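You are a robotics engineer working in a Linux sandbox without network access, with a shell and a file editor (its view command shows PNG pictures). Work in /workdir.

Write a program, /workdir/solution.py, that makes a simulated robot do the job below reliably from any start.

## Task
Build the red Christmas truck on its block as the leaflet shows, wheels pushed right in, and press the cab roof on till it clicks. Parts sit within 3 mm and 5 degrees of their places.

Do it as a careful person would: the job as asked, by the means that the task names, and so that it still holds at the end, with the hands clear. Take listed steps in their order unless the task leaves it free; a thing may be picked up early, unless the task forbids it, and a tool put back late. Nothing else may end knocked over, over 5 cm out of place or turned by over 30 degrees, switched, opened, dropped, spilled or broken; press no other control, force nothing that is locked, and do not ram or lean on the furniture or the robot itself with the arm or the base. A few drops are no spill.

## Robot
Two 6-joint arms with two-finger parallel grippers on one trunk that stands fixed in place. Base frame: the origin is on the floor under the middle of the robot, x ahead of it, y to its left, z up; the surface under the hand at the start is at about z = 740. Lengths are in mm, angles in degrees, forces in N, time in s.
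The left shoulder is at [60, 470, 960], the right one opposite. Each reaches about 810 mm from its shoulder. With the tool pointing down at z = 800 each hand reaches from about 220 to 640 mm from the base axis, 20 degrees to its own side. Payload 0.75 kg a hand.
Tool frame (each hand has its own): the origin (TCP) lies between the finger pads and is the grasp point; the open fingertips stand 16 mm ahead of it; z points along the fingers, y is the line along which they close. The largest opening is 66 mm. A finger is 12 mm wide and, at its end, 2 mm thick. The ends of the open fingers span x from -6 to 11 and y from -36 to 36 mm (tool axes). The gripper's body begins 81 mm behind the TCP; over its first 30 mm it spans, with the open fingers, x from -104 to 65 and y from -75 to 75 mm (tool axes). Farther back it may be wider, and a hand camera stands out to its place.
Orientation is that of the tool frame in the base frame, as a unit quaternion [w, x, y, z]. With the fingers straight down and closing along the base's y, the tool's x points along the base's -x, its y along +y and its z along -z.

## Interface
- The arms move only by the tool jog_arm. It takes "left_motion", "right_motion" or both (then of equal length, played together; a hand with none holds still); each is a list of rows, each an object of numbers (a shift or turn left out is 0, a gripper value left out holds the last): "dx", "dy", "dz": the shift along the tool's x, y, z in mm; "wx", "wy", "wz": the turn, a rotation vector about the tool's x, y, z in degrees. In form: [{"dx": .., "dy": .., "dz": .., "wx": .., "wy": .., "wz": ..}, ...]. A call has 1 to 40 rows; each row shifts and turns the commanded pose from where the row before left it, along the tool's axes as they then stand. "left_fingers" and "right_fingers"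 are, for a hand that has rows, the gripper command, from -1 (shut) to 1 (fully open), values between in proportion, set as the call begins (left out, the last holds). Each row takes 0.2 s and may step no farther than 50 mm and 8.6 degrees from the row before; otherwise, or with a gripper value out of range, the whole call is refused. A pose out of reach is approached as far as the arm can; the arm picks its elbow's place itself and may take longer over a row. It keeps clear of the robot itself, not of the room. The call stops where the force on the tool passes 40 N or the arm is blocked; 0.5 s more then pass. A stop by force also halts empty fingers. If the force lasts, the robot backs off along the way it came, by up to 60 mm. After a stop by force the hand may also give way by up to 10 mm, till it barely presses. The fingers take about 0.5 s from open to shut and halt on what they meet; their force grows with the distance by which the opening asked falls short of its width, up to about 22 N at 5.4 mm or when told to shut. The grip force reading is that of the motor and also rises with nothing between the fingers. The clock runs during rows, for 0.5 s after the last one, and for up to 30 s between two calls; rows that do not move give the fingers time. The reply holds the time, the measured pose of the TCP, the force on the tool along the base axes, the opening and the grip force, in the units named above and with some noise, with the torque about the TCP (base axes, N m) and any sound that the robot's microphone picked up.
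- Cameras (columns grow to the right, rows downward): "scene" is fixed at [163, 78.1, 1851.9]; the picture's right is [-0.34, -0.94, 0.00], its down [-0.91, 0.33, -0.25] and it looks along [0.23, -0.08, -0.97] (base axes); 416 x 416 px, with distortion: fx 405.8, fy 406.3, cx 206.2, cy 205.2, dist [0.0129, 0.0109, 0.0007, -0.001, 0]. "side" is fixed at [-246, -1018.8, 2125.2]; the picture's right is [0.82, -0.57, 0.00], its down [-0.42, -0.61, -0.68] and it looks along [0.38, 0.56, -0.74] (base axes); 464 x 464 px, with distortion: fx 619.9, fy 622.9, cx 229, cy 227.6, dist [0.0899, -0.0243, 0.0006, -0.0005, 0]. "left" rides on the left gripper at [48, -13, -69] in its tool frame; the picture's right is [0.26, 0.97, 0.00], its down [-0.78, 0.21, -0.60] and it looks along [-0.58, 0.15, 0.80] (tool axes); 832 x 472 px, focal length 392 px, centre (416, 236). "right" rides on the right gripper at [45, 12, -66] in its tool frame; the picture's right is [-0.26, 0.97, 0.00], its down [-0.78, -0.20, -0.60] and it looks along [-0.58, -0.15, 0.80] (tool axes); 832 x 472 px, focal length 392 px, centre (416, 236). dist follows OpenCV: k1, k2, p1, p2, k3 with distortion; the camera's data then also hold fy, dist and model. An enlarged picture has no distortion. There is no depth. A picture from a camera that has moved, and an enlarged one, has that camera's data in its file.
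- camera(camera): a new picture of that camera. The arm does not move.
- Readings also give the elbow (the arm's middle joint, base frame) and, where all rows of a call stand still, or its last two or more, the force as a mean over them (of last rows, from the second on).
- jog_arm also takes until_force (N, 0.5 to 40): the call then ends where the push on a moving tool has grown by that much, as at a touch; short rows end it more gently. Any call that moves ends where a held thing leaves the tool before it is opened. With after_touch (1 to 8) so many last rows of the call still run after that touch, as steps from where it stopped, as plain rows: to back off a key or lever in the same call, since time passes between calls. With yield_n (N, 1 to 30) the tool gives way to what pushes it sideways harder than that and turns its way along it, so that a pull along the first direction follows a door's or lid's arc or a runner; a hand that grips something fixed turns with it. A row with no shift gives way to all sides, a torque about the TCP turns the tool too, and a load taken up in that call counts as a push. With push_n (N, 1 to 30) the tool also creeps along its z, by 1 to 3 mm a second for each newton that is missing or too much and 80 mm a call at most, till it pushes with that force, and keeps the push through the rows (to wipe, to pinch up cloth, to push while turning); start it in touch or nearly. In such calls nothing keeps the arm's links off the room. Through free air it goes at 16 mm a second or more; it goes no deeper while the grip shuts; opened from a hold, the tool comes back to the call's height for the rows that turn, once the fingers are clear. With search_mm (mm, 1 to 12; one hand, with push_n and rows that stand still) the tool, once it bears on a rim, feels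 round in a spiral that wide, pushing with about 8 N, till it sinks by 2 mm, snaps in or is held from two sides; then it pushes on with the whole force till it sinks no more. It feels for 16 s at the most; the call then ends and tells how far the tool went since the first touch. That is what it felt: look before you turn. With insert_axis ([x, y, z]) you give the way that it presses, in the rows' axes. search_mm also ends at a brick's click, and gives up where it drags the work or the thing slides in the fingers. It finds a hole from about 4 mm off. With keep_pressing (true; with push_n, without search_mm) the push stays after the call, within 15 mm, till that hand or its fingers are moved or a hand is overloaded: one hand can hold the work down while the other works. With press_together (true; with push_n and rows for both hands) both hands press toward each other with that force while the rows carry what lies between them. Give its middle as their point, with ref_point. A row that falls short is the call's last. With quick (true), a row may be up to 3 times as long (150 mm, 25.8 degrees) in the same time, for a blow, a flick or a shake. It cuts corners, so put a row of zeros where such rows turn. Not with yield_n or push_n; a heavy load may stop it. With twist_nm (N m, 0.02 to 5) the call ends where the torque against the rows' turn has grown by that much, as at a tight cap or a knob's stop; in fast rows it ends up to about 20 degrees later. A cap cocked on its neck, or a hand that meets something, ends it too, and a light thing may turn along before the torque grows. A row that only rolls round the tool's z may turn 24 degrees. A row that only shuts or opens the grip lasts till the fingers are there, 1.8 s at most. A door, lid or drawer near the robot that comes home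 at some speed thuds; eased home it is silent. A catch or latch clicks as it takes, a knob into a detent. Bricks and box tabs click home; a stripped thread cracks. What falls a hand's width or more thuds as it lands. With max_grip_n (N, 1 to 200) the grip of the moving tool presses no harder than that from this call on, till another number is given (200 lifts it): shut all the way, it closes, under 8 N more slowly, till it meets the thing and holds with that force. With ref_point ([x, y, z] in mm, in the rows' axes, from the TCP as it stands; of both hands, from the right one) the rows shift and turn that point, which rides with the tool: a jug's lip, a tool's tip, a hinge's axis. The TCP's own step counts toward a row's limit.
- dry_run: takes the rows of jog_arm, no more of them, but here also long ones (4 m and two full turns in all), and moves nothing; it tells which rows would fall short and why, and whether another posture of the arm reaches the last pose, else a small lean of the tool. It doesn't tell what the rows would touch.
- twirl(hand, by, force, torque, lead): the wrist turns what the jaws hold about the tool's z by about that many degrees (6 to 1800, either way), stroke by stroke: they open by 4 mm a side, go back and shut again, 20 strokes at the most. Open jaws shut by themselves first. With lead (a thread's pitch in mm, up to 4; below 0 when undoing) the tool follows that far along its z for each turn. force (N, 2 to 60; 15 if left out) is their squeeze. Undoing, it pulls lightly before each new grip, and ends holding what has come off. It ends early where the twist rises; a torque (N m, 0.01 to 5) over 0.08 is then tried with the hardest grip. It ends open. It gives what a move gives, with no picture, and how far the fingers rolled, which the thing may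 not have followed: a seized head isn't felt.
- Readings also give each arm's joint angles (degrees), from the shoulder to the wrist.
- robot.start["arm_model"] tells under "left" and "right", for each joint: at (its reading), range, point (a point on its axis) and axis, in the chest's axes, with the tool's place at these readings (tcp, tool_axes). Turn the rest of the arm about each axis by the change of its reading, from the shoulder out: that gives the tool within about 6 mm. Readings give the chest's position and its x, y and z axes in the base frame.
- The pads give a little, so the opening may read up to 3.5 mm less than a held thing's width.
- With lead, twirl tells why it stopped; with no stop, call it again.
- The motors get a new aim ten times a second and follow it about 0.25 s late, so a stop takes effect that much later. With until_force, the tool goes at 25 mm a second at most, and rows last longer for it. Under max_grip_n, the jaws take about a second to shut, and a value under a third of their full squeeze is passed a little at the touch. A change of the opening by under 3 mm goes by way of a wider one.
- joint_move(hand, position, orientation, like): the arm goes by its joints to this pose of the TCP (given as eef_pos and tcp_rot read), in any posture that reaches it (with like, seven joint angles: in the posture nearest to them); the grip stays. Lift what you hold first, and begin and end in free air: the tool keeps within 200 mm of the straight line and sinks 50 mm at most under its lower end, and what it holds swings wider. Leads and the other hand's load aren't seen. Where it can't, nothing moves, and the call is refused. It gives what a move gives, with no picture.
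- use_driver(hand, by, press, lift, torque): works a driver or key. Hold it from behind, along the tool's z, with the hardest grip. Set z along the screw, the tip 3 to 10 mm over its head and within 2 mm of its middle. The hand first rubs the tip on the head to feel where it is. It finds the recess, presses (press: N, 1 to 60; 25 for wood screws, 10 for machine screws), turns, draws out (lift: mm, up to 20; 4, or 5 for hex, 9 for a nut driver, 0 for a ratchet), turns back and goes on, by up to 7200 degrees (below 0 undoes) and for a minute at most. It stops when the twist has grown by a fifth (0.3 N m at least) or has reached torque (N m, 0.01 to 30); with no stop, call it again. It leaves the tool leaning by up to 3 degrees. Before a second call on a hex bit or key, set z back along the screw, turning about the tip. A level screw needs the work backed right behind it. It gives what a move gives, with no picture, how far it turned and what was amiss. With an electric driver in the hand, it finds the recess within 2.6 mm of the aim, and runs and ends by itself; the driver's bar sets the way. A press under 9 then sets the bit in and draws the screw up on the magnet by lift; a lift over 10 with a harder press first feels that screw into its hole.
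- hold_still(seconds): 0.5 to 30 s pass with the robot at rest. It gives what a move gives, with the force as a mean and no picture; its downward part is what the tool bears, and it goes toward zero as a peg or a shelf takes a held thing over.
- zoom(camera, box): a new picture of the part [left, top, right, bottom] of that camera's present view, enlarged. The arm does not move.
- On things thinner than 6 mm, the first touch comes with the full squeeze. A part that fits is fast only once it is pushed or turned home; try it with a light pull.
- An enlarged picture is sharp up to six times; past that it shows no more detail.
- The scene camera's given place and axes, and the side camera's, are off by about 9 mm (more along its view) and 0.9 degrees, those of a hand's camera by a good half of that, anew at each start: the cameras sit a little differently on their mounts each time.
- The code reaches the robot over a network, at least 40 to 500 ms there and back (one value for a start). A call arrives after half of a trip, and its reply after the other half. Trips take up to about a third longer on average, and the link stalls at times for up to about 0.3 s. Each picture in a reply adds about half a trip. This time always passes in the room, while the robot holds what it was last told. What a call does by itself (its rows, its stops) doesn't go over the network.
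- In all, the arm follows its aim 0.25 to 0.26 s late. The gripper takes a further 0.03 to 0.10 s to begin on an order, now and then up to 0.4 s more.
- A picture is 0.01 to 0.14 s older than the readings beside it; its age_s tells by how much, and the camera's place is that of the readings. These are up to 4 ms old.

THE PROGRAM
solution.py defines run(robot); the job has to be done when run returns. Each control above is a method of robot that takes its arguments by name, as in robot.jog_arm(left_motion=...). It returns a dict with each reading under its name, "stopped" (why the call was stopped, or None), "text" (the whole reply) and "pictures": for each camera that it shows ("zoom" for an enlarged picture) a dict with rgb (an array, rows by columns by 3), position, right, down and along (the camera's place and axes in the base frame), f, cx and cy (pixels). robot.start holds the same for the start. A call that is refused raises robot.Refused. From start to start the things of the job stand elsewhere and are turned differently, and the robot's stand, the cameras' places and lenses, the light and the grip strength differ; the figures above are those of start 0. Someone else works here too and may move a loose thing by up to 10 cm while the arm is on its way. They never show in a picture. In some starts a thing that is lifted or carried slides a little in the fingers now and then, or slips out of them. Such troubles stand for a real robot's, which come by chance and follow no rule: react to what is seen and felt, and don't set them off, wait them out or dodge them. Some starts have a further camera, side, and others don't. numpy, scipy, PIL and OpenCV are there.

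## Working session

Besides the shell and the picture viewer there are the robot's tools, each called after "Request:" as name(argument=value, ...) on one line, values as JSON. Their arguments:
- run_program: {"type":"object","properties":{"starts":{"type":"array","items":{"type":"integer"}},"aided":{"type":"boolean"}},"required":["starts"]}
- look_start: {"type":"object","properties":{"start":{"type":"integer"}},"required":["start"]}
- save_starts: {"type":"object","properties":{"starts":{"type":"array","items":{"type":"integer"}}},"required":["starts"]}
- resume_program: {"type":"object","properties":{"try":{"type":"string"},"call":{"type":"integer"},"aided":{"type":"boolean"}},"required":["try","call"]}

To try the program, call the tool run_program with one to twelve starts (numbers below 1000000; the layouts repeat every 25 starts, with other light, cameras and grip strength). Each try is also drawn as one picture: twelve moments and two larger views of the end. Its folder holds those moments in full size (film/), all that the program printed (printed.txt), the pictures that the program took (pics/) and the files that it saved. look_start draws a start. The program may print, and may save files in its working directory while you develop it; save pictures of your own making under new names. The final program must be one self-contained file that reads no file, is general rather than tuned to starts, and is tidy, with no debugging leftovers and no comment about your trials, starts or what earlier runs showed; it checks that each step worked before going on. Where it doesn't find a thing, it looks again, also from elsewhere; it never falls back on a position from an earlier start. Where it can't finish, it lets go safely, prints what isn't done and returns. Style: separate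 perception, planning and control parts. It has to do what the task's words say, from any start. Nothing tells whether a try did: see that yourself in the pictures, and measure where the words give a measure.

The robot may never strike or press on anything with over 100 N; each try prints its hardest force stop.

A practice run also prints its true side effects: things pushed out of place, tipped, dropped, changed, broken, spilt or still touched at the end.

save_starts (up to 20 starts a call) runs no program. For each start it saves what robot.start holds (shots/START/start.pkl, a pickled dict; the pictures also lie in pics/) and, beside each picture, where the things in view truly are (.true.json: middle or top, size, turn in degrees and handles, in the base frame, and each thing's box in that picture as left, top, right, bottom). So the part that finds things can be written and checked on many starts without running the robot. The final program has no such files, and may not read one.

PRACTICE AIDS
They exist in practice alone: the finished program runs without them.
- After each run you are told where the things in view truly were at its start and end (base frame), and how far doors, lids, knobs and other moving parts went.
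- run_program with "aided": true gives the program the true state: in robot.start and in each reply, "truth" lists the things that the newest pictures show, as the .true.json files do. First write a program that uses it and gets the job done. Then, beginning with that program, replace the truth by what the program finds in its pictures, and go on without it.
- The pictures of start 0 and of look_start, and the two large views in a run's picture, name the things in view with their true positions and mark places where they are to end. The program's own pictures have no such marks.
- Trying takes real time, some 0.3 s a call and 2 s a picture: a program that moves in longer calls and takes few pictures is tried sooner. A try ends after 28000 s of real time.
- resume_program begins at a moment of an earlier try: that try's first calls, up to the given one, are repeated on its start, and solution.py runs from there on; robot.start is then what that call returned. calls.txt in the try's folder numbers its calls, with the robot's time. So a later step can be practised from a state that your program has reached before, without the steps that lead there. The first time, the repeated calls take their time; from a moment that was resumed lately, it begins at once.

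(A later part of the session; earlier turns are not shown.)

```bash
cd /workdir && wc -l src/*.py && cat src/65_skills.py
```

```text
   237 src/10_geometry.py
   196 src/20_solids.py
   109 src/25_kit.py
    33 src/26_bench.py
   185 src/28_kinds.py
   276 src/30_vision.py
   250 src/35_world.py
   134 src/42_eyes.py
   487 src/50_planning.py
   357 src/55_survey.py
   237 src/60_control.py
   314 src/65_skills.py
   253 src/70_job.py
  3068 total


class Worker:
    """What one arm can do, guided by its camera: take, put down, fit and press."""

    TRIALS = ((0, 0), (0, 0), (1, 0), (-1, 0), (0, 1), (0, -1), (2, 0), (-2, 0), (0, 2), (0, -2))
    TIP = PAD + 3 * Z

    def __init__(self, robot, world, eyes, hand):
        self.world, self.eyes, self.hand = world, eyes, hand
        self.arm, self.planner = Arm(robot, world, hand), Planner(hand)
        self.partner, self.is_parked, self.is_helping = None, False, False

    def relief(self, *but):
        return Relief([body for body in self.world.things if body not in (*but, self.hand.held)])

    def _relief_with_partner(self):
        """The other arm is given a wide berth."""
        others = [] if self.partner.is_parked else self.partner.hand.bodies
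        return Relief([body for body in self.world.things if body is not self.hand.held]
                      + [Body(body.name, body.shape, pose((x, y, 20)) @ body.pose)
                         for body in others for x in (-15, 15) for y in (-15, 15)])

    def _travel(self, goal, opening=None):
        """Goes to a pose by a clear way. The fingers don't move till they have room."""
        hand, relief = self.hand, self._relief_with_partner()
        for _ in range(3):
            route = self.planner.route(relief, self.arm.postures(goal), max(hand.opening, opening or 0))
            if opening is not None and abs(opening - hand.opening) > 1:
                roomy = np.argmax(np.min([self.planner.room(relief, hand.model.forward(route), between)
                                          for between in np.linspace(hand.opening, opening, 4)], 0) >= 8)
                if roomy:
                    self.arm.travel(route[:roomy + 1])
                    route = np.vstack([route[roomy:], route[-1]])
            self.arm.travel(route, opening)
            if self.arm.miss() < Arm.FAR_OFF:
                return
        raise Mishap(f"the {hand.side} arm fell short of its goal")

    def go(self, goal, opening=None):
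        self.partner.park()
        self.is_parked = False
        self._travel(goal, opening)

    def park(self):
        """Waits beside the bench, out of the way and out of the scene camera's view."""
        if not self.is_parked:
            sign = self.hand.sign
            self._travel(pose(self.hand.model.shoulder + (270, 150 * sign, 40), rot(29 * sign * Z) @ rot(180 * Y)))
            self.is_parked, self.is_helping = True, False

    def aim(self, target, wish):
        """Points the camera at a spot from about this direction. Tells whether the arm could."""
        if not self.is_helping:
            self.partner.park()
        hand, relief = self.hand, self._relief_with_partner()
        eye, sight = hand.camera.local[:3, 3], hand.camera.local[:3, :3] @ unit((0, -0.2, 1))
        for distance in VIEW_DISTANCE + 25 * self.is_helping + np.array([0, 30, 60, 90]):
            goal = self.planner.pointing(relief, eye + distance * sight, target, sight, wish, WIDEST)
            if goal is not None and self.planner.room(relief, [goal], WIDEST, hand.held)[0] >= 12:
                self.is_parked = False
                self._travel(goal, None if hand.held else WIDEST)
                return True
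        return False

    def view(self, target, wish, subject):
        """Looks at a spot. Tells whether the subject showed."""
        return self.aim(target, wish) and self.eyes.look(self.hand, subject)

    def watch(self, shift=0.4, lean=1.0):
        """Measures how the held part sits, with the other hand's camera first if it is near.

        Tells whether it showed.
        """
        part, seen = self.hand.held, False
        if self.hand.opening < 2:
            raise Mishap(f"the {part.name} has slipped out of the fingers")
        part.loosen_in_grip(shift, lean)
        for worker in (self.partner, self):
            if not worker.is_parked:
                seen |= self.eyes.look(worker.hand, None if seen else part)
        return seen

    def lend_an_eye(self, part):
        """Comes to look at the part in the other hand, whose own camera may see it only edge-on."""
        screens, used = self.world.things + self.partner.hand.bodies, []
        part.loosen_in_grip(1, 3)
        for _ in range(2):
            used.append(clearest_sight(part, screens, self.hand.model.shoulder, used))
            self.is_helping = True
            seen = self.view(part.middle, used[-1], part)
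            self.is_helping = not self.is_parked
            if seen:
                return True
        return False

    def pick(self, part, carry):
        hand, arm = self.hand, self.arm
        grip, opening = carry.pick_grip, min(carry.width + PICK_PLAY, WIDEST)
        planned = part.pose @ grip
        way = self.planner.way_out(self.relief(part), planned, opening, part)
        self.go(pose(STAND_OFF * way) @ planned, opening)
        for distance, step in ((18, 10), (0, 6)):
            part.loosen(0.7, 0.5, 0.5, 0.7)
            if not self.eyes.look(hand, part):
                self.world.forget(part)
                raise Mishap(f"the {part.name} is no longer where it was")
            moved, turned = gap(planned, part.pose @ grip)
            if moved > 6 or turned > 7:
                raise Mishap(f"the {part.name} lies otherwise than it seemed")
            arm.line(pose(distance * way) @ part.pose @ grip, step, free=distance > 0, exact=True)
        part.failed_grips.append(grip)
        part.loosen(2, 1, 3, 4)
        if 1.2 < arm.miss() < 8:
            arm.line(part.pose @ grip, free=False, exact=True)
        if arm.miss() > 5:
            raise Mishap(f"the fingers met something on the way to the {part.name}")
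        arm.grip()
        if not max(2, carry.width - 6) < hand.opening < carry.width + 6:
            raise Mishap(f"the fingers missed the {part.name}")
        rise = 30 * Z
        for seat in self.world.seats:
            if seat.kind is part.kind and seat.holds(part.pose):
                self.world.jostle_truck()
                rise = -seat.way * (seat.depth + 6)
        part.attach(hand.tool)
        part.settle_in_grip(carry.square_grip)
        hand.held = part
        arm.line(pose(rise) @ hand.tool.pose, 6)
        self.watch(1.5, 6)
        part.failed_grips.pop()

    def back_away(self, body):
        hand = self.hand
        way = self.planner.way_out(self.relief(body), hand.tool.pose, hand.opening, body)
        self.arm.line(pose(STAND_OFF * way) @ hand.tool.pose, 8)

    def let_go(self, part, play=RELEASE_PLAY):
        self.hand.held = None
        self.arm.set_fingers(self.hand.opening + play)
        self.back_away(part)

    def put_down(self, wish=None):
        """Sets the held part down on the board, in the wished pose if the grip allows it."""
        part, relief = self.hand.held, self.relief()
        goal = self.planner.rest_goal(relief, wish)
        if goal is None:
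            raise Mishap(f"there is no way to put the {part.name} down")
        self.go(pose(20 * Z) @ goal @ inv(part.local))
        self.watch()
        self.arm.line(pose(5 * Z) @ goal @ inv(part.local), 6)
        self.arm.creep(pose(-0.7 * Z) @ goal @ inv(part.local))
        part.attach(None)
        self.let_go(part, PICK_PLAY)
        part.loosen(1.5, 1, 2, 2)
        if not self.eyes.look(self.hand, part):
            self.world.forget(part)

    def fit(self, seat):
        """Puts the held part into its seat and lets go of it."""
        arm, world, part = self.arm, self.world, self.hand.held
        arm.heard_click = self.partner.arm.heard_click = False
        trials = enumerate(self.TRIALS)
        if not any(self._insert(seat, trials) for _ in range(4)):
            raise Mishap(f"the {part.name} won't go into its place")
        if part.kind in PRESS_FORCES:
            arm.push(PRESS_FORCES[part.kind] * seat.way, part.local[:3, 3])
        else:
            arm.relax()
        self.partner.park()
        world.seat_part(seat, part)
        self.let_go(part)
        world.jostle_truck()
        seat.expect_sliding()

    def _insert(self, seat, trials):
        """Brings the held part over its seat, lines it up by sight and slides it in.

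        Tells whether it went in. If it shifts in the fingers first, its way in must be chosen anew.
        """
        hand, arm, world, part = self.hand, self.arm, self.world, self.hand.held
        relief = self.relief()
        entry = self.planner.best_goal(relief, entries(seat))
        if entry is None:
            raise Mishap(f"the {part.name} is held so that it won't go in")
        inside = seat.depth - seat.misfit(entry)[0]
        entry, as_held = inv(seat.pose) @ entry, part.local
        across = [X, np.cross(seat.way, X)]

        def tool_at(depth, aside=(0, 0)):
            shift = (depth - inside) * seat.way + np.dot(aside, across)
            return pose(shift) @ seat.pose @ entry @ inv(part.local)

        hover, is_near = 2.5 if seat.kind is WHEEL else 4, False
        for trial, aside in trials:
            if world.chassis.doubt > (2.5 if is_near else 1.5):
                self.view(world.chassis.middle, -Z, world.chassis)
                is_near = False
            needs_eye, seen = seat.kind in (GRILLE, TAILGATE, RAIL, TREE), True
            if not is_near:
                self.go(pose(self.planner.way_in(relief, tool_at(-hover), 55 * needs_eye)) @ tool_at(-hover))
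                seen = self.watch()
            if self.partner.is_parked and (trial > 1 or needs_eye or not seen):
                seen |= self.partner.lend_an_eye(part)
            if not seen:
                raise Mishap(f"the {part.name} isn't seen in the fingers")
            if max(gap(as_held, part.local)) > 8:
                return False
            if not is_near:
                above = pose(self.planner.way_in(relief, tool_at(-hover))) @ tool_at(-hover, aside)
                arm.line(above, exact=True)
                is_near = arm.creep(tool_at(-hover, aside), lag=6)
                if not is_near:
                    arm.line(above, 6)
                    world.jostle_truck(0.4)
                    continue
            self.watch(0.2, 0.5)
            if max(gap(as_held, part.local)) > 8:
                return False
            arm.land(tool_at(-hover, aside), seat.way, apply(part.local, part.kind.guides))
            if self._slide_in(tool_at(0, aside), seat, seat.depth if part.kind in PRESS_FORCES else inside):
                world.jostle_truck()
                self.watch(0.8, 2)
                proud, beside, _ = seat.misfit(part.pose)
                if proud < seat.depth - 3 and beside < 4:
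                    return True
            else:
                world.jostle_truck(0.4)
                part.loosen_in_grip(0.4, 1)
            proud = seat.misfit(part.pose)[0]
            arm.line(pose(-seat.way * max(seat.depth + hover - proud, hover)) @ hand.tool.pose, 5)
        return False

    def _slide_in(self, mouth, seat, wanted):
        """Feels for the seat with the held part, and slides it in so deep. Tells whether it entered."""
        foot = self.hand.held.local[:3, 3]
        for probe in (4, 6.5):
            self.arm.creep(pose(probe * seat.way) @ mouth, lag=8, exact=True)
            if (apply(self.hand.tool.pose, foot) - apply(mouth, foot)) @ seat.way > 2.8:
                if wanted + 1.5 > probe:
                    self.arm.creep(pose((wanted + 1.5) * seat.way) @ mouth, exact=True)
                return True
        return False

    def _touch(self, point, way, beyond):
        """Sets the tips of the shut fingers against a point. Returns the pose from which they came."""
        start = self.planner.pointing(self.relief(), self.TIP, point - 7 * way, Z, unit(way - 1.3 * Z), 0)
        if start is None:
            raise Mishap("there is no room for the fingertips")
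        self.go(pose(15 * Z - 5 * way) @ start, 0)
        self.eyes.look(self.hand)
        self.arm.line(start, 6, exact=True)
        self.arm.creep(pose((7 + beyond) * way) @ start)
        return start

    def press(self, seat):
        """Presses a part home with the tips of the shut fingers."""
        part = seat.part
        start = self._touch(apply(part.pose, part.kind.button), seat.way, 2 + seat.misfit(part.pose)[0])
        self.arm.push(PRESS_FORCES.get(part.kind, 5) * seat.way, self.TIP)
        self.arm.line(start, 4)
        self.world.jostle_truck()
        seat.expect_sliding()

    def board_grip(self):
        """The best grip on the wheel chocks of this arm's side, or None if all are hemmed in."""
        tools, _, costs = map(np.array, zip(*pinches(CHOCKS * (1, self.hand.sign, 1), X, CHOCK_WIDTH,
                                                     (-20, -10, 0, 10, 20), SKEWS)))
        best = self.planner.best_of(self.relief(), tools, CHOCK_WIDTH + PICK_PLAY, costs)
        return None if best is None else tools[best]

    def hold_board(self):
        hand, grip = self.hand, self.board_grip()
        if grip is None:
            raise Mishap("there is no room to take hold of the board")
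        self.is_parked, self.is_helping = False, not self.partner.is_parked
        for height in (50, 20):
            self._travel(pose(height * Z) @ grip, CHOCK_WIDTH + PICK_PLAY)
            self.eyes.look(hand)
        self.arm.line(pose(10 * Z) @ grip, 4, exact=True)
        self.arm.line(grip, 4, free=False, exact=True)
        self.arm.grip()
        if abs(hand.opening - CHOCK_WIDTH) > 3.5:
            raise Mishap("the fingers missed the board's chock")

    def release_board(self):
        self.arm.relax()
        self.arm.set_fingers(CHOCK_WIDTH + PICK_PLAY)
        self.arm.line(pose(30 * Z) @ self.hand.tool.pose, 8)

    def recover(self):
        """After a mishap: puts down what is still held, or else opens and backs away."""
        hand = self.hand
        if self.is_parked or self.is_helping:
            return self.park()
        self.world.jostle_truck()
        for _ in range(3):
            if hand.held and hand.opening > 2:
                try:
                    self.arm.line(pose(8 * Z) @ hand.tool.pose)
                    self.watch(1.5, 6)
                    return self.put_down()
                except Mishap as mishap:
                    print(f"Then {mishap}.")
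        pads = apply(hand.tool.pose, PAD)
        nearest = min([self.world.chassis, *self.world.parts],
                      key=lambda body: body.shape.distance(apply(inv(body.pose), pads[None]))[0])
        if hand.held:
            self.world.forget(hand.held)
            hand.held = None
        if self.arm.is_shut:
            self.arm.set_fingers(hand.opening + PICK_PLAY)
        if pads[2] < TALLEST_LOOSE + DECK:
            self.back_away(nearest)
```

```bash
cd /workdir && cat src/70_job.py
```

```text
# ======================================================================================
# The job
# ======================================================================================

class Job:
    """Fills the seats in the order of the leaflet, and checks each by sight before going on."""

    STEPS_PER_SEAT = 14
    EASY_REACH, DRAG_FORCE = 362, 5

    def __init__(self, robot):
        self.robot = robot
        self.world = World(robot.start)
        self.eyes = Eyes(robot, self.world)
        self.surveyor = Surveyor(robot, self.world)
        self.workers = left, right = [Worker(robot, self.world, self.eyes, hand) for hand in self.world.hands]
        left.partner, right.partner = right, left
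        self.planners = [left.planner, right.planner]
        self.draws = 0

    def get_ready(self):
        """Finds the board and the parts, and from the hands' first pictures where the hands truly are."""
        world, start = self.world, self.robot.start
        world.place_robot(pose(-500 * X - BOARD_HEIGHT * Z))
        self.park()
        if not self.surveyor.find_board():
            raise Mishap("the board isn't found")
        for worker in self.workers:
            hand = worker.hand
            hand.take(start)
            self.eyes.look(hand, reply=start)
            hand.take(worker.arm.reply)

    @property
    def helper_first(self):
        return sorted(self.workers, key=lambda worker: not worker.is_helping)

    def park(self):
        for worker in self.helper_first:
            worker.park()

    def survey(self):
        self.park()
        self.surveyor.survey()

    def worker_near(self, spot):
        return min(self.workers, key=lambda worker: norm(worker.hand.model.shoulder - spot))

    def inspect(self, part):
        """Takes a close look at a part whose pose is in doubt."""
        worker, views = self.worker_near(part.middle), []
        part.is_doubtful = False
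        for _ in range(2):
            used = [unit(part.middle - view.camera.pose[:3, 3]) for view in views]
            if worker.aim(part.middle, clearest_sight(part, self.world.things, worker.hand.model.shoulder, used)):
                self.eyes.look(worker.hand)
                views.append(self.eyes.last_view)
        if views and not reconsider(self.world, part, views):
            self.world.forget(part)

    def locate(self, kind):
        """Makes sure of the loose parts of a kind. What the scene camera misses, the hands look for."""
        world = self.world
        if world.needs_survey:
            self.survey()
        for spot in [None] + [(x, y, 70) for y in (130, 330, -130, -330) for x in (-100, 130)]:
            if spot and self.worker_near(spot).aim(spot, -Z):
                self.eyes.look(self.worker_near(spot).hand)
                Finder(world, self.eyes.last_view).find(kind)
            for part in world.loose:
                if part.kind is kind and part.is_doubtful:
                    self.inspect(part)
            if any(part.kind is kind for part in world.loose):
                return

    def worker_for(self, seat):
        """The arm at work, unless the other one is much nearer to this seat."""
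        return min(self.workers, key=lambda worker: 120 * worker.is_parked + norm(
            worker.hand.model.shoulder - seat.pose[:3, 3] * (1, 5 if seat.kind is WHEEL else 1, 1)))

    def sight(self, seat, subject):
        """Looks at a seat, from a second side if need be. Tells whether the subject showed."""
        worker = self.worker_for(seat)
        target = apply(seat.pose, seat.kind.shape.middle)
        inward = unit(-target * (1, 6 if seat.kind is WHEEL else 2, 0))
        if seat.kind is TREE or seat.rejections:
            inward = 2 * unit((target - worker.hand.model.shoulder) * (1, 1, 0))
        return any(worker.view(target, unit(slant * inward - Z), subject) for slant in (0.5, 0.1))

    def check(self, seat):
        """Judges a seated part; presses it if it stands proud, and disowns it if it sits wrong."""
        part, worker = seat.part, self.worker_for(seat)
        if not self.sight(seat, part):
            self.world.forget(part)
            raise Mishap(f"the {seat.name} isn't seen in its place")
        proud, beside, turned = seat.misfit(part.pose)
        is_tight = part.kind in PRESS_FORCES
        is_home = proud < (0.9 if is_tight else 1.7) + 0.3 * seat.presses
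        if part.kind is ROOF and seat.presses < 2:
            seat.has_clicked |= any(worker.arm.heard_click for worker in self.workers)
            is_home = seat.has_clicked and proud < 2
        is_snug = is_home and beside < 2.2 and turned < 3.5
        if not is_snug and part.kind.button and seat.presses < 3 and seat.holds(part.pose):
            seat.presses += 1
            worker.press(seat)
        elif proud < 2.7 and beside < 2.8 and turned < 4.6:
            seat.is_done = True
        else:
            seat.rejections += 1
            self.world.unseat(part)
            raise Mishap(f"the {seat.name} doesn't sit right")

    def take(self, part, carry, seat=None):
        """Picks a part up, after a look at the truck if the arm or the seat needs one."""
        world = self.world
        worker = self.workers[world.hands.index(carry.hand)]
        if not carry.hand.mount_checks:
            worker.view((-60, 150 * carry.hand.sign, 0), -Z, None)
        if carry.hand.mount_checks < 2 or (seat and world.chassis.doubt > 0.6):
            worker.view((seat or world.chassis).pose[:3, 3] * (1, 0, 1), -Z, world.chassis)
        worker.pick(part, carry)
        return worker

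    def move_something(self, seat):
        """Makes the next carry towards filling a seat."""
        world = self.world
        if seat not in world.seats[:2]:
            self.bring_tail_within_reach()
        self.locate(seat.kind)
        candidates = [part for part in world.loose if part.kind is seat.kind]
        for part in candidates:
            if seat.holds(part.pose) and seat.rejections < 2:
                return world.seat_part(seat, part)
        step = next_carry(self.planners, world, seat)
        if step is None:
            world.needs_survey = True
            for part in candidates:
                part.is_doubtful = True
            raise Mishap(f"no {seat.kind.name} can be brought to its place")
        part, carry, is_last = step
        if part.is_doubtful:
            self.inspect(part)
        elif is_last:
            seat.rejections = 0
            self.take(part, carry, seat).fit(seat)
        else:
            part.times_aside += 1
            self.take(part, carry).put_down(carry.goal)

    def slide_board(self, shift):
        """Slides the board over the table with both hands."""
        world = self.world
        self.park()
        try:
            for worker in self.workers:
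                worker.hold_board()
            before = np.mean([hand.tool.pose[:3, 3] for hand in world.hands], 0)
            try:
                drag([worker.arm for worker in self.workers], shift, self.DRAG_FORCE * unit(shift) - Z)
            finally:
                after = np.mean([hand.tool.pose[:3, 3] for hand in world.hands], 0)
                world.shift_bench(pose((before - after) * (1, 1, 0)))
                world.needs_survey = True
        finally:
            for worker in self.workers:
                if not worker.is_parked:
                    worker.release_board()
        self.survey()

    def clear_board_ends(self):
        """Moves the parts that would fall off the board or be pushed by it when it is drawn nearer."""
        world, (length, width, _) = self.world, self.world.board.shape.high

        def is_at_risk(part):
            x, y, _ = part.middle
            is_on_top = apply(part.pose, part.shape.corners)[:, 2].min() > -4
            return (x < -length and abs(y) < width + part.shape.radius) or (x > length - 20 and is_on_top)

        for part in filter(is_at_risk, world.loose):
            if part.is_doubtful:
                self.inspect(part)
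        for part in filter(is_at_risk, world.loose):
            for carry in plan_aside(self.planners, world.things, part, [np.zeros(3)])[1][:part.times_aside < 2]:
                part.times_aside += 1
                self.take(part, carry).put_down(carry.goal)

    def bring_tail_within_reach(self):
        """The arms hardly reach the tail, so a distant board is drawn nearer for a while."""
        if self.world.needs_survey:
            self.survey()
        while self.draws < 6:
            excess = -np.mean([hand.model.shoulder[0] for hand in self.world.hands]) - self.EASY_REACH
            if excess < 25 or any(worker.board_grip() is None for worker in self.workers):
                return
            self.clear_board_ends()
            self.draws += 1
            self.slide_board(-excess * X)

    def put_board_back(self):
        if self.world.needs_survey:
            self.survey()
        way_back = self.world.bench.pose[:3, 3] * (1, 1, 0)
        if norm(way_back) > 15:
            self.slide_board(way_back)

    def attempt(self, step, subject):
        """Runs a step, and clears up if it goes wrong. Tells whether it went well."""
        try:
            step()
            return True
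        except (Mishap, self.robot.Refused) as mishap:
            print(f"At {subject}: {mishap}.")
            self.recover()
            return False

    def fill(self, seat):
        for _ in range(self.STEPS_PER_SEAT):
            step = self.check if seat.part else self.move_something
            self.attempt(lambda: step(seat), f"the {seat.name}")
            if seat.is_done:
                return True
        return False

    def check_again(self):
        """Later work may have loosened what was fitted earlier."""
        for seat in sorted(self.world.seats, key=lambda seat: seat.pose[1, 3] > 20):
            if seat.kind is not CAB:
                seat.is_done, seat.presses = False, 0
                self.fill(seat)

    def recover(self):
        for worker in self.helper_first:
            try:
                worker.recover()
            except Mishap as mishap:
                print(f"Then {mishap}.")

    def build(self):
        seats = self.world.seats
        if any(self.attempt(self.get_ready, "the start") for _ in range(3)):
            if all(self.fill(seat) for seat in seats):
                self.check_again()
            for _ in range(3):
                self.attempt(self.put_board_back, "the board")
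            any(self.attempt(self.park, "the end") for _ in range(3))
        missing = [seat.name for seat in seats if not seat.is_done]
        print(f"Not done: {', '.join(missing)}." if missing else "The truck is built.")


def run(robot):
    Job(robot).build()
```

```bash
cd /workdir && cat src/50_planning.py
```

```text
# ======================================================================================
# Planning
# ======================================================================================

NEVER = 1e3
PICK_PLAY, RELEASE_PLAY = 11.0, 6.0
TALLEST_LOOSE = 112
STAND_OFF = 45
VIEW_DISTANCE = 215
ATTITUDES = np.array([turn(heading * Z) @ turn((180 - tilt) * Y) @ turn(roll * Z)
                      for tilt in range(0, 61, 10) for heading in range(0, 360 if tilt else 1, 20)
                      for roll in range(0, 360, 30)])
Option = namedtuple("Option", "cost part carries is_last")


def apply_all(poses, points):
    return points @ np.swapaxes(poses[..., :3, :3], -1, -2) + poses[..., None, :3, 3]


def cloud(shape, step):
    return np.vstack([shape.skin(step)[0], shape.edges[::max(1, round(step / EDGE_STEP)), :3],
                      shape.corners])


class Relief:
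    """The height of what stands on the bench, in cells of 1 mm, grown by several margins."""

    CORNER, CELLS = np.array([-330, -620]), (900, 1300)
    MARGINS = np.array([0, 1, 2, 3, 5, 8, 12, 18])
    FINE = 8

    def __init__(self, bodies):
        self.height = np.full(self.CELLS, -9, np.float32)
        for body in bodies:
            for solid in body.shape.bulk:
                if solid.material != TABLE:
                    self._paint(solid, body.pose)
        grown, self.layers = np.round(self.height * self.FINE).astype(np.int16), []
        for margin in range(self.MARGINS[-1] + 1):
            if margin in self.MARGINS:
                self.layers.append(grown.ravel())
            kernel = cv2.getStructuringElement((cv2.MORPH_CROSS, cv2.MORPH_RECT)[margin % 2], (3, 3))
            grown = np.maximum(grown + self.FINE, cv2.dilate(grown, kernel) + self.FINE * (margin % 2))

    def _paint(self, solid, where):
        corners = apply(where, solid.corners)
        flat = corners[:, :2] - self.CORNER
        low = np.clip(np.floor(flat.min(0)).astype(int), 0, self.CELLS)
        high = np.clip(np.ceil(flat.max(0)).astype(int) + 1, 0, self.CELLS)
        x, y = np.ogrid[low[0]:high[0], low[1]:high[1]]
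        x, y = x + self.CORNER[0], y + self.CORNER[1]
        top = np.full(high - low, corners[:, 2].max())
        for a, b, c, d in solid.planes @ inv(where):
            if c > 0.05:
                top = np.minimum(top, -(a * x + b * y + d) / c)
        for a, b, d in ConvexHull(corners[:, :2]).equations:
            top[a * x + b * y + d > 0] = -99
        window = self.height[low[0]:high[0], low[1]:high[1]]
        np.maximum(window, top, out=window)

    def cells(self, points):
        cell = np.clip(np.rint(points[..., :2] - self.CORNER), 0, np.subtract(self.CELLS, 1)).astype(int)
        return cell[..., 0] * self.CELLS[1] + cell[..., 1]

    def under(self, points):
        return self.height.ravel()[self.cells(points)]

    def clearance(self, clouds):
        """For each cloud of points the widest margin that it keeps, or -1."""
        cells, z = self.cells(clouds), clouds[..., 2] * self.FINE
        near = np.nonzero(z < self.layers[-1][cells])
        rows, cells, z = near[0], cells[near], z[near]
        out = np.full(len(clouds), self.MARGINS[-1])
        for layer, less in zip(self.layers[::-1], [*self.MARGINS[-2::-1], -1]):
            near = z < layer[cells]
            rows, cells, z = rows[near], cells[near], z[near]
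            out[rows] = less
        return out


class Planner:
    """Chooses grips and ways for one hand."""

    def __init__(self, hand):
        self.hand = hand
        self.finger = finger_shape(1)
        fine, coarse = cloud(self.finger, 3), cloud(self.finger, 7)
        self.tip_cloud = fine[fine[:, 2] > 0]
        self.finger_cloud = np.vstack([self.tip_cloud, coarse[coarse[:, 2] <= 0]])
        self.body_cloud = cloud(hand.gripper.shape, 12)
        self._holds = {}

    def fingers(self, points, openings):
        one = points + np.multiply.outer(openings, Y / 2)[..., None, :]
        return np.concatenate([one, one * (1, -1, 1)], -2)

    def room(self, relief, tools, opening, load=None):
        """Clearance of the whole gripper, and of what it carries, at these tool poses."""
        points = [self.fingers(self.finger_cloud, opening), self.body_cloud]
        if load is not None:
            points.append(apply(load.local, cloud(load.shape, 6)))
        return relief.clearance(apply_all(np.asarray(tools), np.vstack(points)))

    def holds(self, kind, row):
        """Whether only the pads touch the part in this grip."""
        if (kind, row) not in self._holds:
            points = apply(inv(kind.grips[row, 0]), kind.shape.edges[:, :3])
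            beside = np.c_[points[:, 0], np.abs(points[:, 1]) - kind.widths[row] / 2 - 1.5, points[:, 2]]
            self._holds[kind, row] = (self.finger.distance(beside).min() > -0.6
                                      and self.hand.gripper.shape.distance(points).min() > 3)
        return self._holds[kind, row]

    def posture_cost(self, tools):
        """How awkward these tool poses are for the arm and for its camera."""
        cost = np.full(tools.shape[:-2], NEVER)
        chosen = tools[..., 2, 2] < -0.25
        tools = tools[chosen]
        joints, spare = self.hand.model.inverse(tools)
        gaze = angle(tools[:, :3, :3] @ self.hand.camera.local[:3, 2], -Z)
        cost[chosen] = (np.interp(spare, (0.5, 3, 8, 20), (20, 10, 3, 0), left=NEVER)
                        + np.interp(joints[:, 2], (20, 35), (5, 0))
                        + (angle(tools[:, :3, 2], -Z) / 40) ** 2 + (np.maximum(gaze - 40, 0) / 25) ** 2
                        + 6 * np.abs(tools[:, 2, 1]) + np.maximum(np.abs(joints[:, 3]) - 100, 0) / 10)
        return cost

    def room_cost(self, relief, tools, widths, play):
        """How tight it is for the gripper at these tool poses, and just above them."""
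        fingers = np.concatenate([self.fingers(self.tip_cloud, widths), self.fingers(
            self.finger_cloud, np.minimum(widths + play, WIDEST))], -2)
        body = apply_all(tools, self.body_cloud)
        elbow, wrist = self.hand.model.elbow_and_wrist(self.hand.model.inverse(tools)[0])
        forearm = wrist[:, None] + np.linspace(0, 0.6, 12)[:, None] * (elbow - wrist)[:, None] - 55 * Z
        off_board = (np.abs(body[..., 1]) > 345) & (body[..., 2] < 40)
        return (np.interp(relief.clearance(apply_all(tools, fingers)), (0, 1, 2, 3, 5), (25, 8, 3, 1, 0), left=NEVER)
                + np.interp(relief.clearance(np.concatenate([body, forearm], 1)), (1, 2, 3, 5, 8, 12),
                            (25, 14, 9, 4, 1.5, 0), left=NEVER)
                + 10 * off_board.any(1))

    def way_out(self, relief, tool, opening, part):
        """The direction in which the open hand best backs off from a part, or comes to it."""
        steps = np.array([3, 6, 10, 16, 24, 34, STAND_OFF])
        fingers = self.fingers(self.finger_cloud[self.finger_cloud[:, 2] > -30], opening)
        best, best_score = Z, -np.inf
        for rise, aside in itertools.product((0, 0.3, 0.6, 1, -1.5), (0, -12, 12, -25, 25)):
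            way = unit(rise * Z - (1 - rise) * tool[:3, :3] @ rot(aside * X)[:, 2])
            tools = np.array([pose(way * step) @ tool for step in steps])
            to_part = part.shape.distance(apply_all(inv(part.pose) @ tools, fingers).reshape(-1, 3))
            to_part = np.minimum(to_part.reshape(len(steps), -1).min(1), 4)
            score = (np.min(self.room(relief, tools, opening) - steps / 12, initial=3)
                     + to_part.min() + 2 * np.minimum(to_part, 2.8).sum() - abs(rise) - abs(aside) / 30
                     - NEVER * (way[2] < 0.25 or self.hand.model.inverse(tools[-1], ease=True)[1] < 0))
            if score > best_score:
                best, best_score = way, score
        return best

    def way_in(self, relief, tool, height=0):
        """An offset of about this height from a pose, at which the hand and its load have room all round."""
        offsets = np.array([(x, y, z) for z in range(10, 130, 10) for x in (0, -7, 7) for y in (0, -7, 7)])
        tools = np.array([pose(offset) @ tool for offset in offsets])
        room = self.room(relief, tools, self.hand.opening, self.hand.held)
        return offsets[np.argmin(norm(offsets - height * Z, axis=1) + 30 * np.maximum(5 - room, 0)
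                                 + NEVER * (self.hand.model.inverse(tools, ease=True)[1] < 0))]

    def best_of(self, relief, tools, opening, costs=0.0, play=0.0):
        """The index of the easiest of these tool poses, or None."""
        costs = costs + self.posture_cost(tools)
        chosen = np.argsort(costs)[:150]
        chosen = chosen[costs[chosen] < NEVER]
        if not len(chosen):
            return None
        costs = costs[chosen] + self.room_cost(relief, tools[chosen], np.full(len(chosen), opening), play)
        return chosen[costs.argmin()] if costs.min() < NEVER else None

    def best_goal(self, relief, goals):
        """The easiest of these poses for the part as it is held, or None."""
        part = self.hand.held
        if not goals:
            return None
        places, costs = (np.array(column) for column in zip(*goals))
        twins = part.kind.twins
        tools = (places[:, None] @ np.linalg.inv(part.local @ twins)).reshape(-1, 4, 4)
        best = self.best_of(relief, tools, self.hand.opening, np.repeat(costs, len(twins)), RELEASE_PLAY - 2)
        if best is None:
            return None
        part.relabel(twins[best % len(twins)])
        return places[best // len(twins)]

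    def rest_goal(self, relief, wish):
        """Where to let the held part go: in the wished pose, in a usual rest, or much as it hangs.

        If the fingers are in the way, that is a little above the board.
        """
        part = self.hand.held
        choices = [lambda: [] if wish is None else [(wish, 0)], lambda: rest_poses(part.kind, relief),
                   lambda: rest_poses(part.kind, relief, [(part.pose[2, :3], 0)])]
        for lifts, choice in zip(((0, 3, 6), (0, 3), (0, 3, 6, 12, 25)), choices):
            rests = choice()
            for lift in lifts:
                goal = self.best_goal(relief, [(pose(lift * Z) @ where, cost) for where, cost in rests])
                if goal is not None:
                    return goal
        return None

    def pointing(self, relief, point, target, axis, wish, opening):
        """An easy pose that has a point of the tool at the target and an axis of it about as wished."""
        tools = pose(target) @ ATTITUDES @ pose(-point)
        best = self.best_of(relief, tools, opening, (angle(tools[:, :3, :3] @ axis, wish) / 12) ** 2
                            + np.abs(self.hand.model.inverse(tools)[0][:, 5] - self.hand.joints[5]) / 90)
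        return None if best is None else tools[best]

    def _ladder(self, joints):
        """Postures each a rung higher: straight up, or from the shoulder where that is out of reach."""
        model, rungs = self.hand.model, [joints]
        while model.forward(rungs[-1])[2, 3] < 420 and len(rungs) < 30:
            higher, spare = model.inverse(pose(20 * Z) @ model.forward(rungs[-1]), ease=True)
            rungs.append(higher if spare > 0 else rungs[-1] - (0, 2, 0, 0, 0, 0))
        return np.array(rungs), model.forward(np.array(rungs))[:, 2, 3]

    def route(self, relief, goal, opening):
        """Postures that lead up, across and down to the goal, clear of everything."""
        hand = self.hand
        (up, up_heights), (down, down_heights) = self._ladder(hand.joints), self._ladder(goal)
        ends = hand.model.forward(np.array([hand.joints, goal]))
        distance, turning = gap(*ends)
        far = distance > 70 or turning > 30
        enough = 18 if far else min(8, self.room(relief, ends, opening, hand.held).min())
        lowest = np.vstack([self.body_cloud, [16 * Z]] + (
            [apply(hand.held.local, hand.held.shape.corners)] if hand.held else []))
        for height in range(0, 420, 20):
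            a, b = up[:np.searchsorted(up_heights, height) + 1], down[:np.searchsorted(down_heights, height) + 1]
            count = int(np.abs((b[-1] - a[-1]) * (1, 1, 1, 0.4, 0.4, 0.25)).max() / 1.5) + 2
            tools = hand.model.forward(np.linspace(a[-1], b[-1], count))
            if far and apply_all(tools, lowest)[..., 2].min() < TALLEST_LOOSE:
                continue
            if self.room(relief, tools, opening, hand.held).min() >= max(enough, 1):
                break
        return np.vstack([a, b[::-1]])


def clearest_sight(part, screens, shoulder, used=()):
    """A new direction, on the side of this shoulder, in which a camera sees most of a part's edges."""
    points = apply(part.pose, part.shape.edges[::3, :3])
    outward = unit((part.middle - shoulder) * (1, 1, 0))

    def merit(way):
        eye = part.middle - VIEW_DISTANCE * way
        shown = cast(screens, eye, unit(points - eye))[0] > norm(points - eye, axis=1) - 1.5
        return (shown.mean() + 0.3 * np.abs(way @ part.pose[:3, :3]).min()
                + sum(min(angle(way, other), 40) / 80 for other in used))

    return max((unit(rot(heading * Z) @ outward - dip * Z)
                for heading in range(-45, 46, 15) for dip in (0.7, 1, 1.4, 2.5)[:4 if used else 3]), key=merit)


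class Stance:
    """What each grip costs one hand while a part is at one pose. Tightness is worked out on demand."""

    def __init__(self, planner, relief, kind, where, cost, play, grips, lead_in=None):
        self.planner, self.relief, self.kind, self.where = planner, relief, kind, where
        self.play, self.grips, self.lead_in = play, grips, lead_in
        ends = [where] if lead_in is None else [where, pose(lead_in) @ where]
        self.by_twin = (np.max([planner.posture_cost(end @ grips) for end in ends], 0) + cost).astype(np.float32)
        self.costs = self.by_twin.min(1)
        self.checked = self.costs >= NEVER

    def check(self, rows):
        rows = rows[~self.checked[rows]]
        row, twin = np.nonzero(self.by_twin[rows] < NEVER)
        row = rows[row]
        for k in range(0, len(row), 100):
            r, t = row[k:k + 100], twin[k:k + 100]
            tools = self.where @ self.grips[r, t]
            cost = self.planner.room_cost(self.relief, tools, self.kind.widths[r], self.play)
            if self.lead_in is not None:
                cost = np.maximum(cost, self.planner.room_cost(
                    self.relief, pose(self.lead_in) @ tools, self.kind.widths[r], self.play))
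            self.by_twin[r, t] += cost
        self.costs[rows] = self.by_twin[rows].min(1) + [
            0 if self.planner.holds(self.kind, r) else NEVER for r in rows]
        self.checked[rows] = True

    def grip(self, row):
        return self.grips[row, self.by_twin[row].argmin()]


class Carry:
    """One pick and place: which hand, the grip on the part as it lies, and as it is put down."""

    def __init__(self, pick, place, row, cost):
        self.hand = pick.planner.hand
        self.pick_grip, self.place_grip = pick.grip(row), place.grip(row)
        self.square_grip = pick.kind.grips[row, pick.by_twin[row].argmin() % len(pick.kind.twins)]
        self.width, self.goal, self.cost = pick.kind.widths[row], place.where, cost


def cheapest_carries(picks, rests, places, legs):
    """The cheapest chain of so many carries. Each argument has a row of stances per pose, one per hand."""
    layers = [picks] + [rests] * (legs - 1) + [places]
    grip_costs = picks[0][0].kind.costs
    for _ in range(400):
        tables = [np.array([[stance.costs for stance in row] for row in layer]) for layer in layers]
        arriving = [tables[-1]]
        for table in tables[-2:0:-1]:
            onward = (table + arriving[0].min(0) + grip_costs).min((1, 2))
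            arriving.insert(0, table + onward[:, None, None])
        carries, here, settled = [], 0, True
        for leg in range(legs):
            total = tables[leg][here] + arriving[leg].min(0) + grip_costs
            if total.min() >= NEVER:
                return None
            side, row = np.unravel_index(total.argmin(), total.shape)
            there = arriving[leg][:, side, row].argmin()
            pair = layers[leg][here][side], layers[leg + 1][there][side]
            carries.append(Carry(*pair, row, total.min()))
            if not (pair[0].checked[row] and pair[1].checked[row]):
                settled = False
                both = pair[0].costs + pair[1].costs + grip_costs + NEVER * (pair[0].checked & pair[1].checked)
                rows = np.argsort(both)[:80 // pair[0].grips.shape[1] + 1]
                for stance in pair:
                    stance.check(rows[both[rows] < NEVER])
            here = there
        if settled:
            return carries
    return None


def rest_poses(kind, relief, rests=None, usable=None):
    """Poses in which the part may be put down, with their costs: for each heading, the roomiest spots."""
    usable = np.abs(relief.height) < 0.5 if usable is None else usable
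    free = cv2.distanceTransform(usable.astype(np.uint8), cv2.DIST_L2, 5)
    spots = np.argwhere(free[::8, ::8] > 8) * 8
    spots = np.c_[spots + relief.CORNER, relief.height[tuple(spots.T)]]
    skin, out = cloud(kind.shape, 5), []
    for up, cost in rests or kind.rests:
        sweep = 360 // len(kind.twins) if abs(up @ kind.axis) > 0.99 else 360
        for yaw in range(0, sweep, 30):
            attitude = pose(rotation=rot(yaw * Z) @ swing(up, Z)) @ pose(-kind.shape.middle)
            points = apply(attitude, skin)
            footprint = 4 * np.unique(np.rint(points[:, :2] / 4), axis=0)
            margins = free.ravel()[relief.cells(spots[:, None, :2] + footprint)].min(1)
            for _ in range(10):
                if margins.max(initial=0) > 6:
                    spot = spots[margins.argmax()]
                    out.append((pose(spot - points[:, 2].min() * Z) @ attitude, cost))
                    margins[norm(spots - spot, axis=1) < 55] = 0
    return out


def entries(seat):
    """Poses in which a part may be let go in its seat, with their costs.

    Where the fingers have no room or the arm no reach, a part need only be a little way in, and
    a thin one may lean. It slides the rest of the way, or is pressed home.
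    """
    shape = seat.kind.shape
    out = [(pose(-seat.way * short) @ seat.pose, 0.7 * short)
           for short in np.linspace(0, min(7, seat.depth - 5), 4)]
    if seat.kind in (BED_SIDE, RAIL, TAILGATE):
        along = Y if seat.kind is TAILGATE else X
        pivot = pose((shape.low[2] + 2.5) * Z)
        for lean, pitch in itertools.product((-8, -4, 0, 4, 8), (-2, 0, 2)):
            tipped = pivot @ turn(lean * along + pitch * np.cross(Z, along)) @ inv(pivot)
            out.append((out[3][0] @ tipped, 5 + abs(lean) + 3 * abs(pitch)))
    return out


def plan_carries(planners, relief, part, goals, lead_in=None):
    """The cost of bringing a part to one of the goals, and the carries that it takes.

    If one grip won't do, the part is put down on the board in between.
    """
    kind = part.kind

    def stances(poses, *more):
        return [[Stance(planner, relief, kind, where, cost, *more) for planner in planners]
                for where, cost in poses]

    take_costs = kind.take_costs
    for failed in part.failed_grips:
        apart = twist_between(failed, kind.takes.reshape(-1, 4, 4)).reshape(*kind.takes.shape[:2], 6)
        take_costs = take_costs + 6 * np.exp(-np.sum((apart / 20) ** 2, -1))
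    picks = stances([(part.pose, take_costs)], PICK_PLAY, kind.takes)
    places = stances(goals, RELEASE_PLAY, kind.grips, lead_in)
    plans, rests = [(NEVER, [])], None
    for legs, too_dear in ((1, 0), (2, 18), (3, 42)) if places else ():
        if any(cost < too_dear for cost, _ in plans):
            break
        if legs == 2:
            rests = stances(rest_poses(kind, relief), PICK_PLAY, kind.grips)
        carries = cheapest_carries(picks, rests, places, legs) if legs == 1 or rests else None
        if carries:
            plans.append((carries[0].cost + 8 * (legs - 1), carries))
    return min(plans, key=lambda plan: plan[0])


def plan_to_seat(planners, things, part, seat):
    relief = Relief([body for body in things if body is not part])
    lead_in = -seat.way * (seat.depth + (36 if seat.kind is TAILGATE else 6))
    if seat.kind is WHEEL:
        tyre = cloud(WHEEL.shape, 5)
        tyre = apply(seat.pose, tyre[tyre[:, 1] < 0])
        if relief.clearance(np.array([tyre + share * lead_in for share in (0.3, 0.65, 1)])).min() < 2:
            return NEVER, []
    frailty = 25 * (part.kind.costs[:, None] >= FRAIL)
    goals = [(where, cost + frailty) for where, cost in entries(seat)]
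    return plan_carries(planners, relief, part, goals, lead_in)


def plan_aside(planners, things, part, spots):
    """A plan to put a part down on the board or just behind it, away from the truck and these spots."""
    relief = Relief([body for body in things if body is not part])
    x, y = np.indices(relief.CELLS) + relief.CORNER[:, None, None]
    usable = (np.abs(y) > 95) & (np.abs(y) < 305) & np.where(
        x < 180, np.abs(relief.height) < 0.5, (relief.height < -8.5) & (x < 290))
    for spot in spots:
        usable &= np.hypot(x - spot[0], y - spot[1]) > 60
    rests = [(Z, 0)] if part.pose[2, 2] > 0.9 else [(Z, 0), (part.pose[2, :3], 10)]
    goals = []
    for where, cost in rest_poses(part.kind, relief, rests, usable):
        nearness = sum(max(160 - norm(where[:3, 3] - spot), 0) for spot in spots)
        goals.append((where, cost + nearness / 8 + 3 * (where[0, 3] > 150)))
    return plan_carries(planners, relief, part, goals)


def plan_handier(planners, things, part):
    """A plan for a part that lies badly: to let it go so that it tips upright, or else to move it."""
    relief = Relief([body for body in things if body is not part])
    if part.kind.tipped is not None:
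        cost, carries = plan_carries(planners, relief, part, rest_poses(part.kind, relief, [(part.kind.tipped, 0)]))
        if carries:
            return cost, carries
    return plan_aside(planners, things, part, [part.middle]) if part.times_aside < 3 else (NEVER, [])


def clearing_options(planners, world, wanted, seat, cost):
    """Options that begin by putting aside a loose part which is in the way of the wanted one."""
    spots = seat.pose[:3, 3], wanted.middle

    def distance(part):
        return min(norm(part.middle - spot) for spot in spots)

    def cost_without(parts, *instead):
        return plan_to_seat(planners, [*(body for body in world.things if body not in parts), *instead],
                            wanted, seat)[0]

    blockers = [part for part in world.loose if part is not wanted and distance(part) < 170]
    least = cost_without(blockers) if blockers else NEVER
    if least < cost - 12:
        for part in sorted(blockers, key=distance, reverse=True):
            others = [other for other in blockers if other is not part]
            if cost_without(others) < min(least + 20, cost - 12):
                blockers = others
        for part in blockers:
            first, carries = plan_aside(planners, world.things, part, spots)
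            if carries:
                then = cost_without(blockers, Part(part.kind, carries[-1].goal))
                yield Option(first + 8 * len(blockers) + 10 * part.times_aside + then, part, carries, False)


def next_carry(planners, world, seat):
    """The part to move next for this seat, its carry, and whether that ends in the seat.

    Loose parts that are in the way are first put aside. Returns None if nothing helps.
    """
    options = []

    def cheapest():
        return min(options, key=lambda option: option.cost, default=Option(NEVER, None, [], False))

    for part in sorted((part for part in world.loose if part.kind is seat.kind),
                       key=lambda part: norm(part.middle - seat.pose[:3, 3] * (1, 4, 1))):
        cost, carries = plan_to_seat(planners, world.things, part, seat)
        options.append(Option(cost + 12 * len(options), part, carries, len(carries) == 1))
        if cost < 16:
            break
    ranked = sorted(options, key=lambda option: option.cost)
    for direct in ranked:
        if cheapest().cost >= (30 if direct is ranked[0] else NEVER):
            options += clearing_options(planners, world, direct.part, seat, min(direct.cost, NEVER))
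    for direct in ranked:
        if cheapest().cost >= NEVER:
            cost, carries = plan_handier(planners, world.things, direct.part)
            options.append(Option(cost, direct.part, carries, False))
    cost, part, carries, is_last = cheapest()
    return (part, carries[0], is_last) if cost < NEVER else None
```

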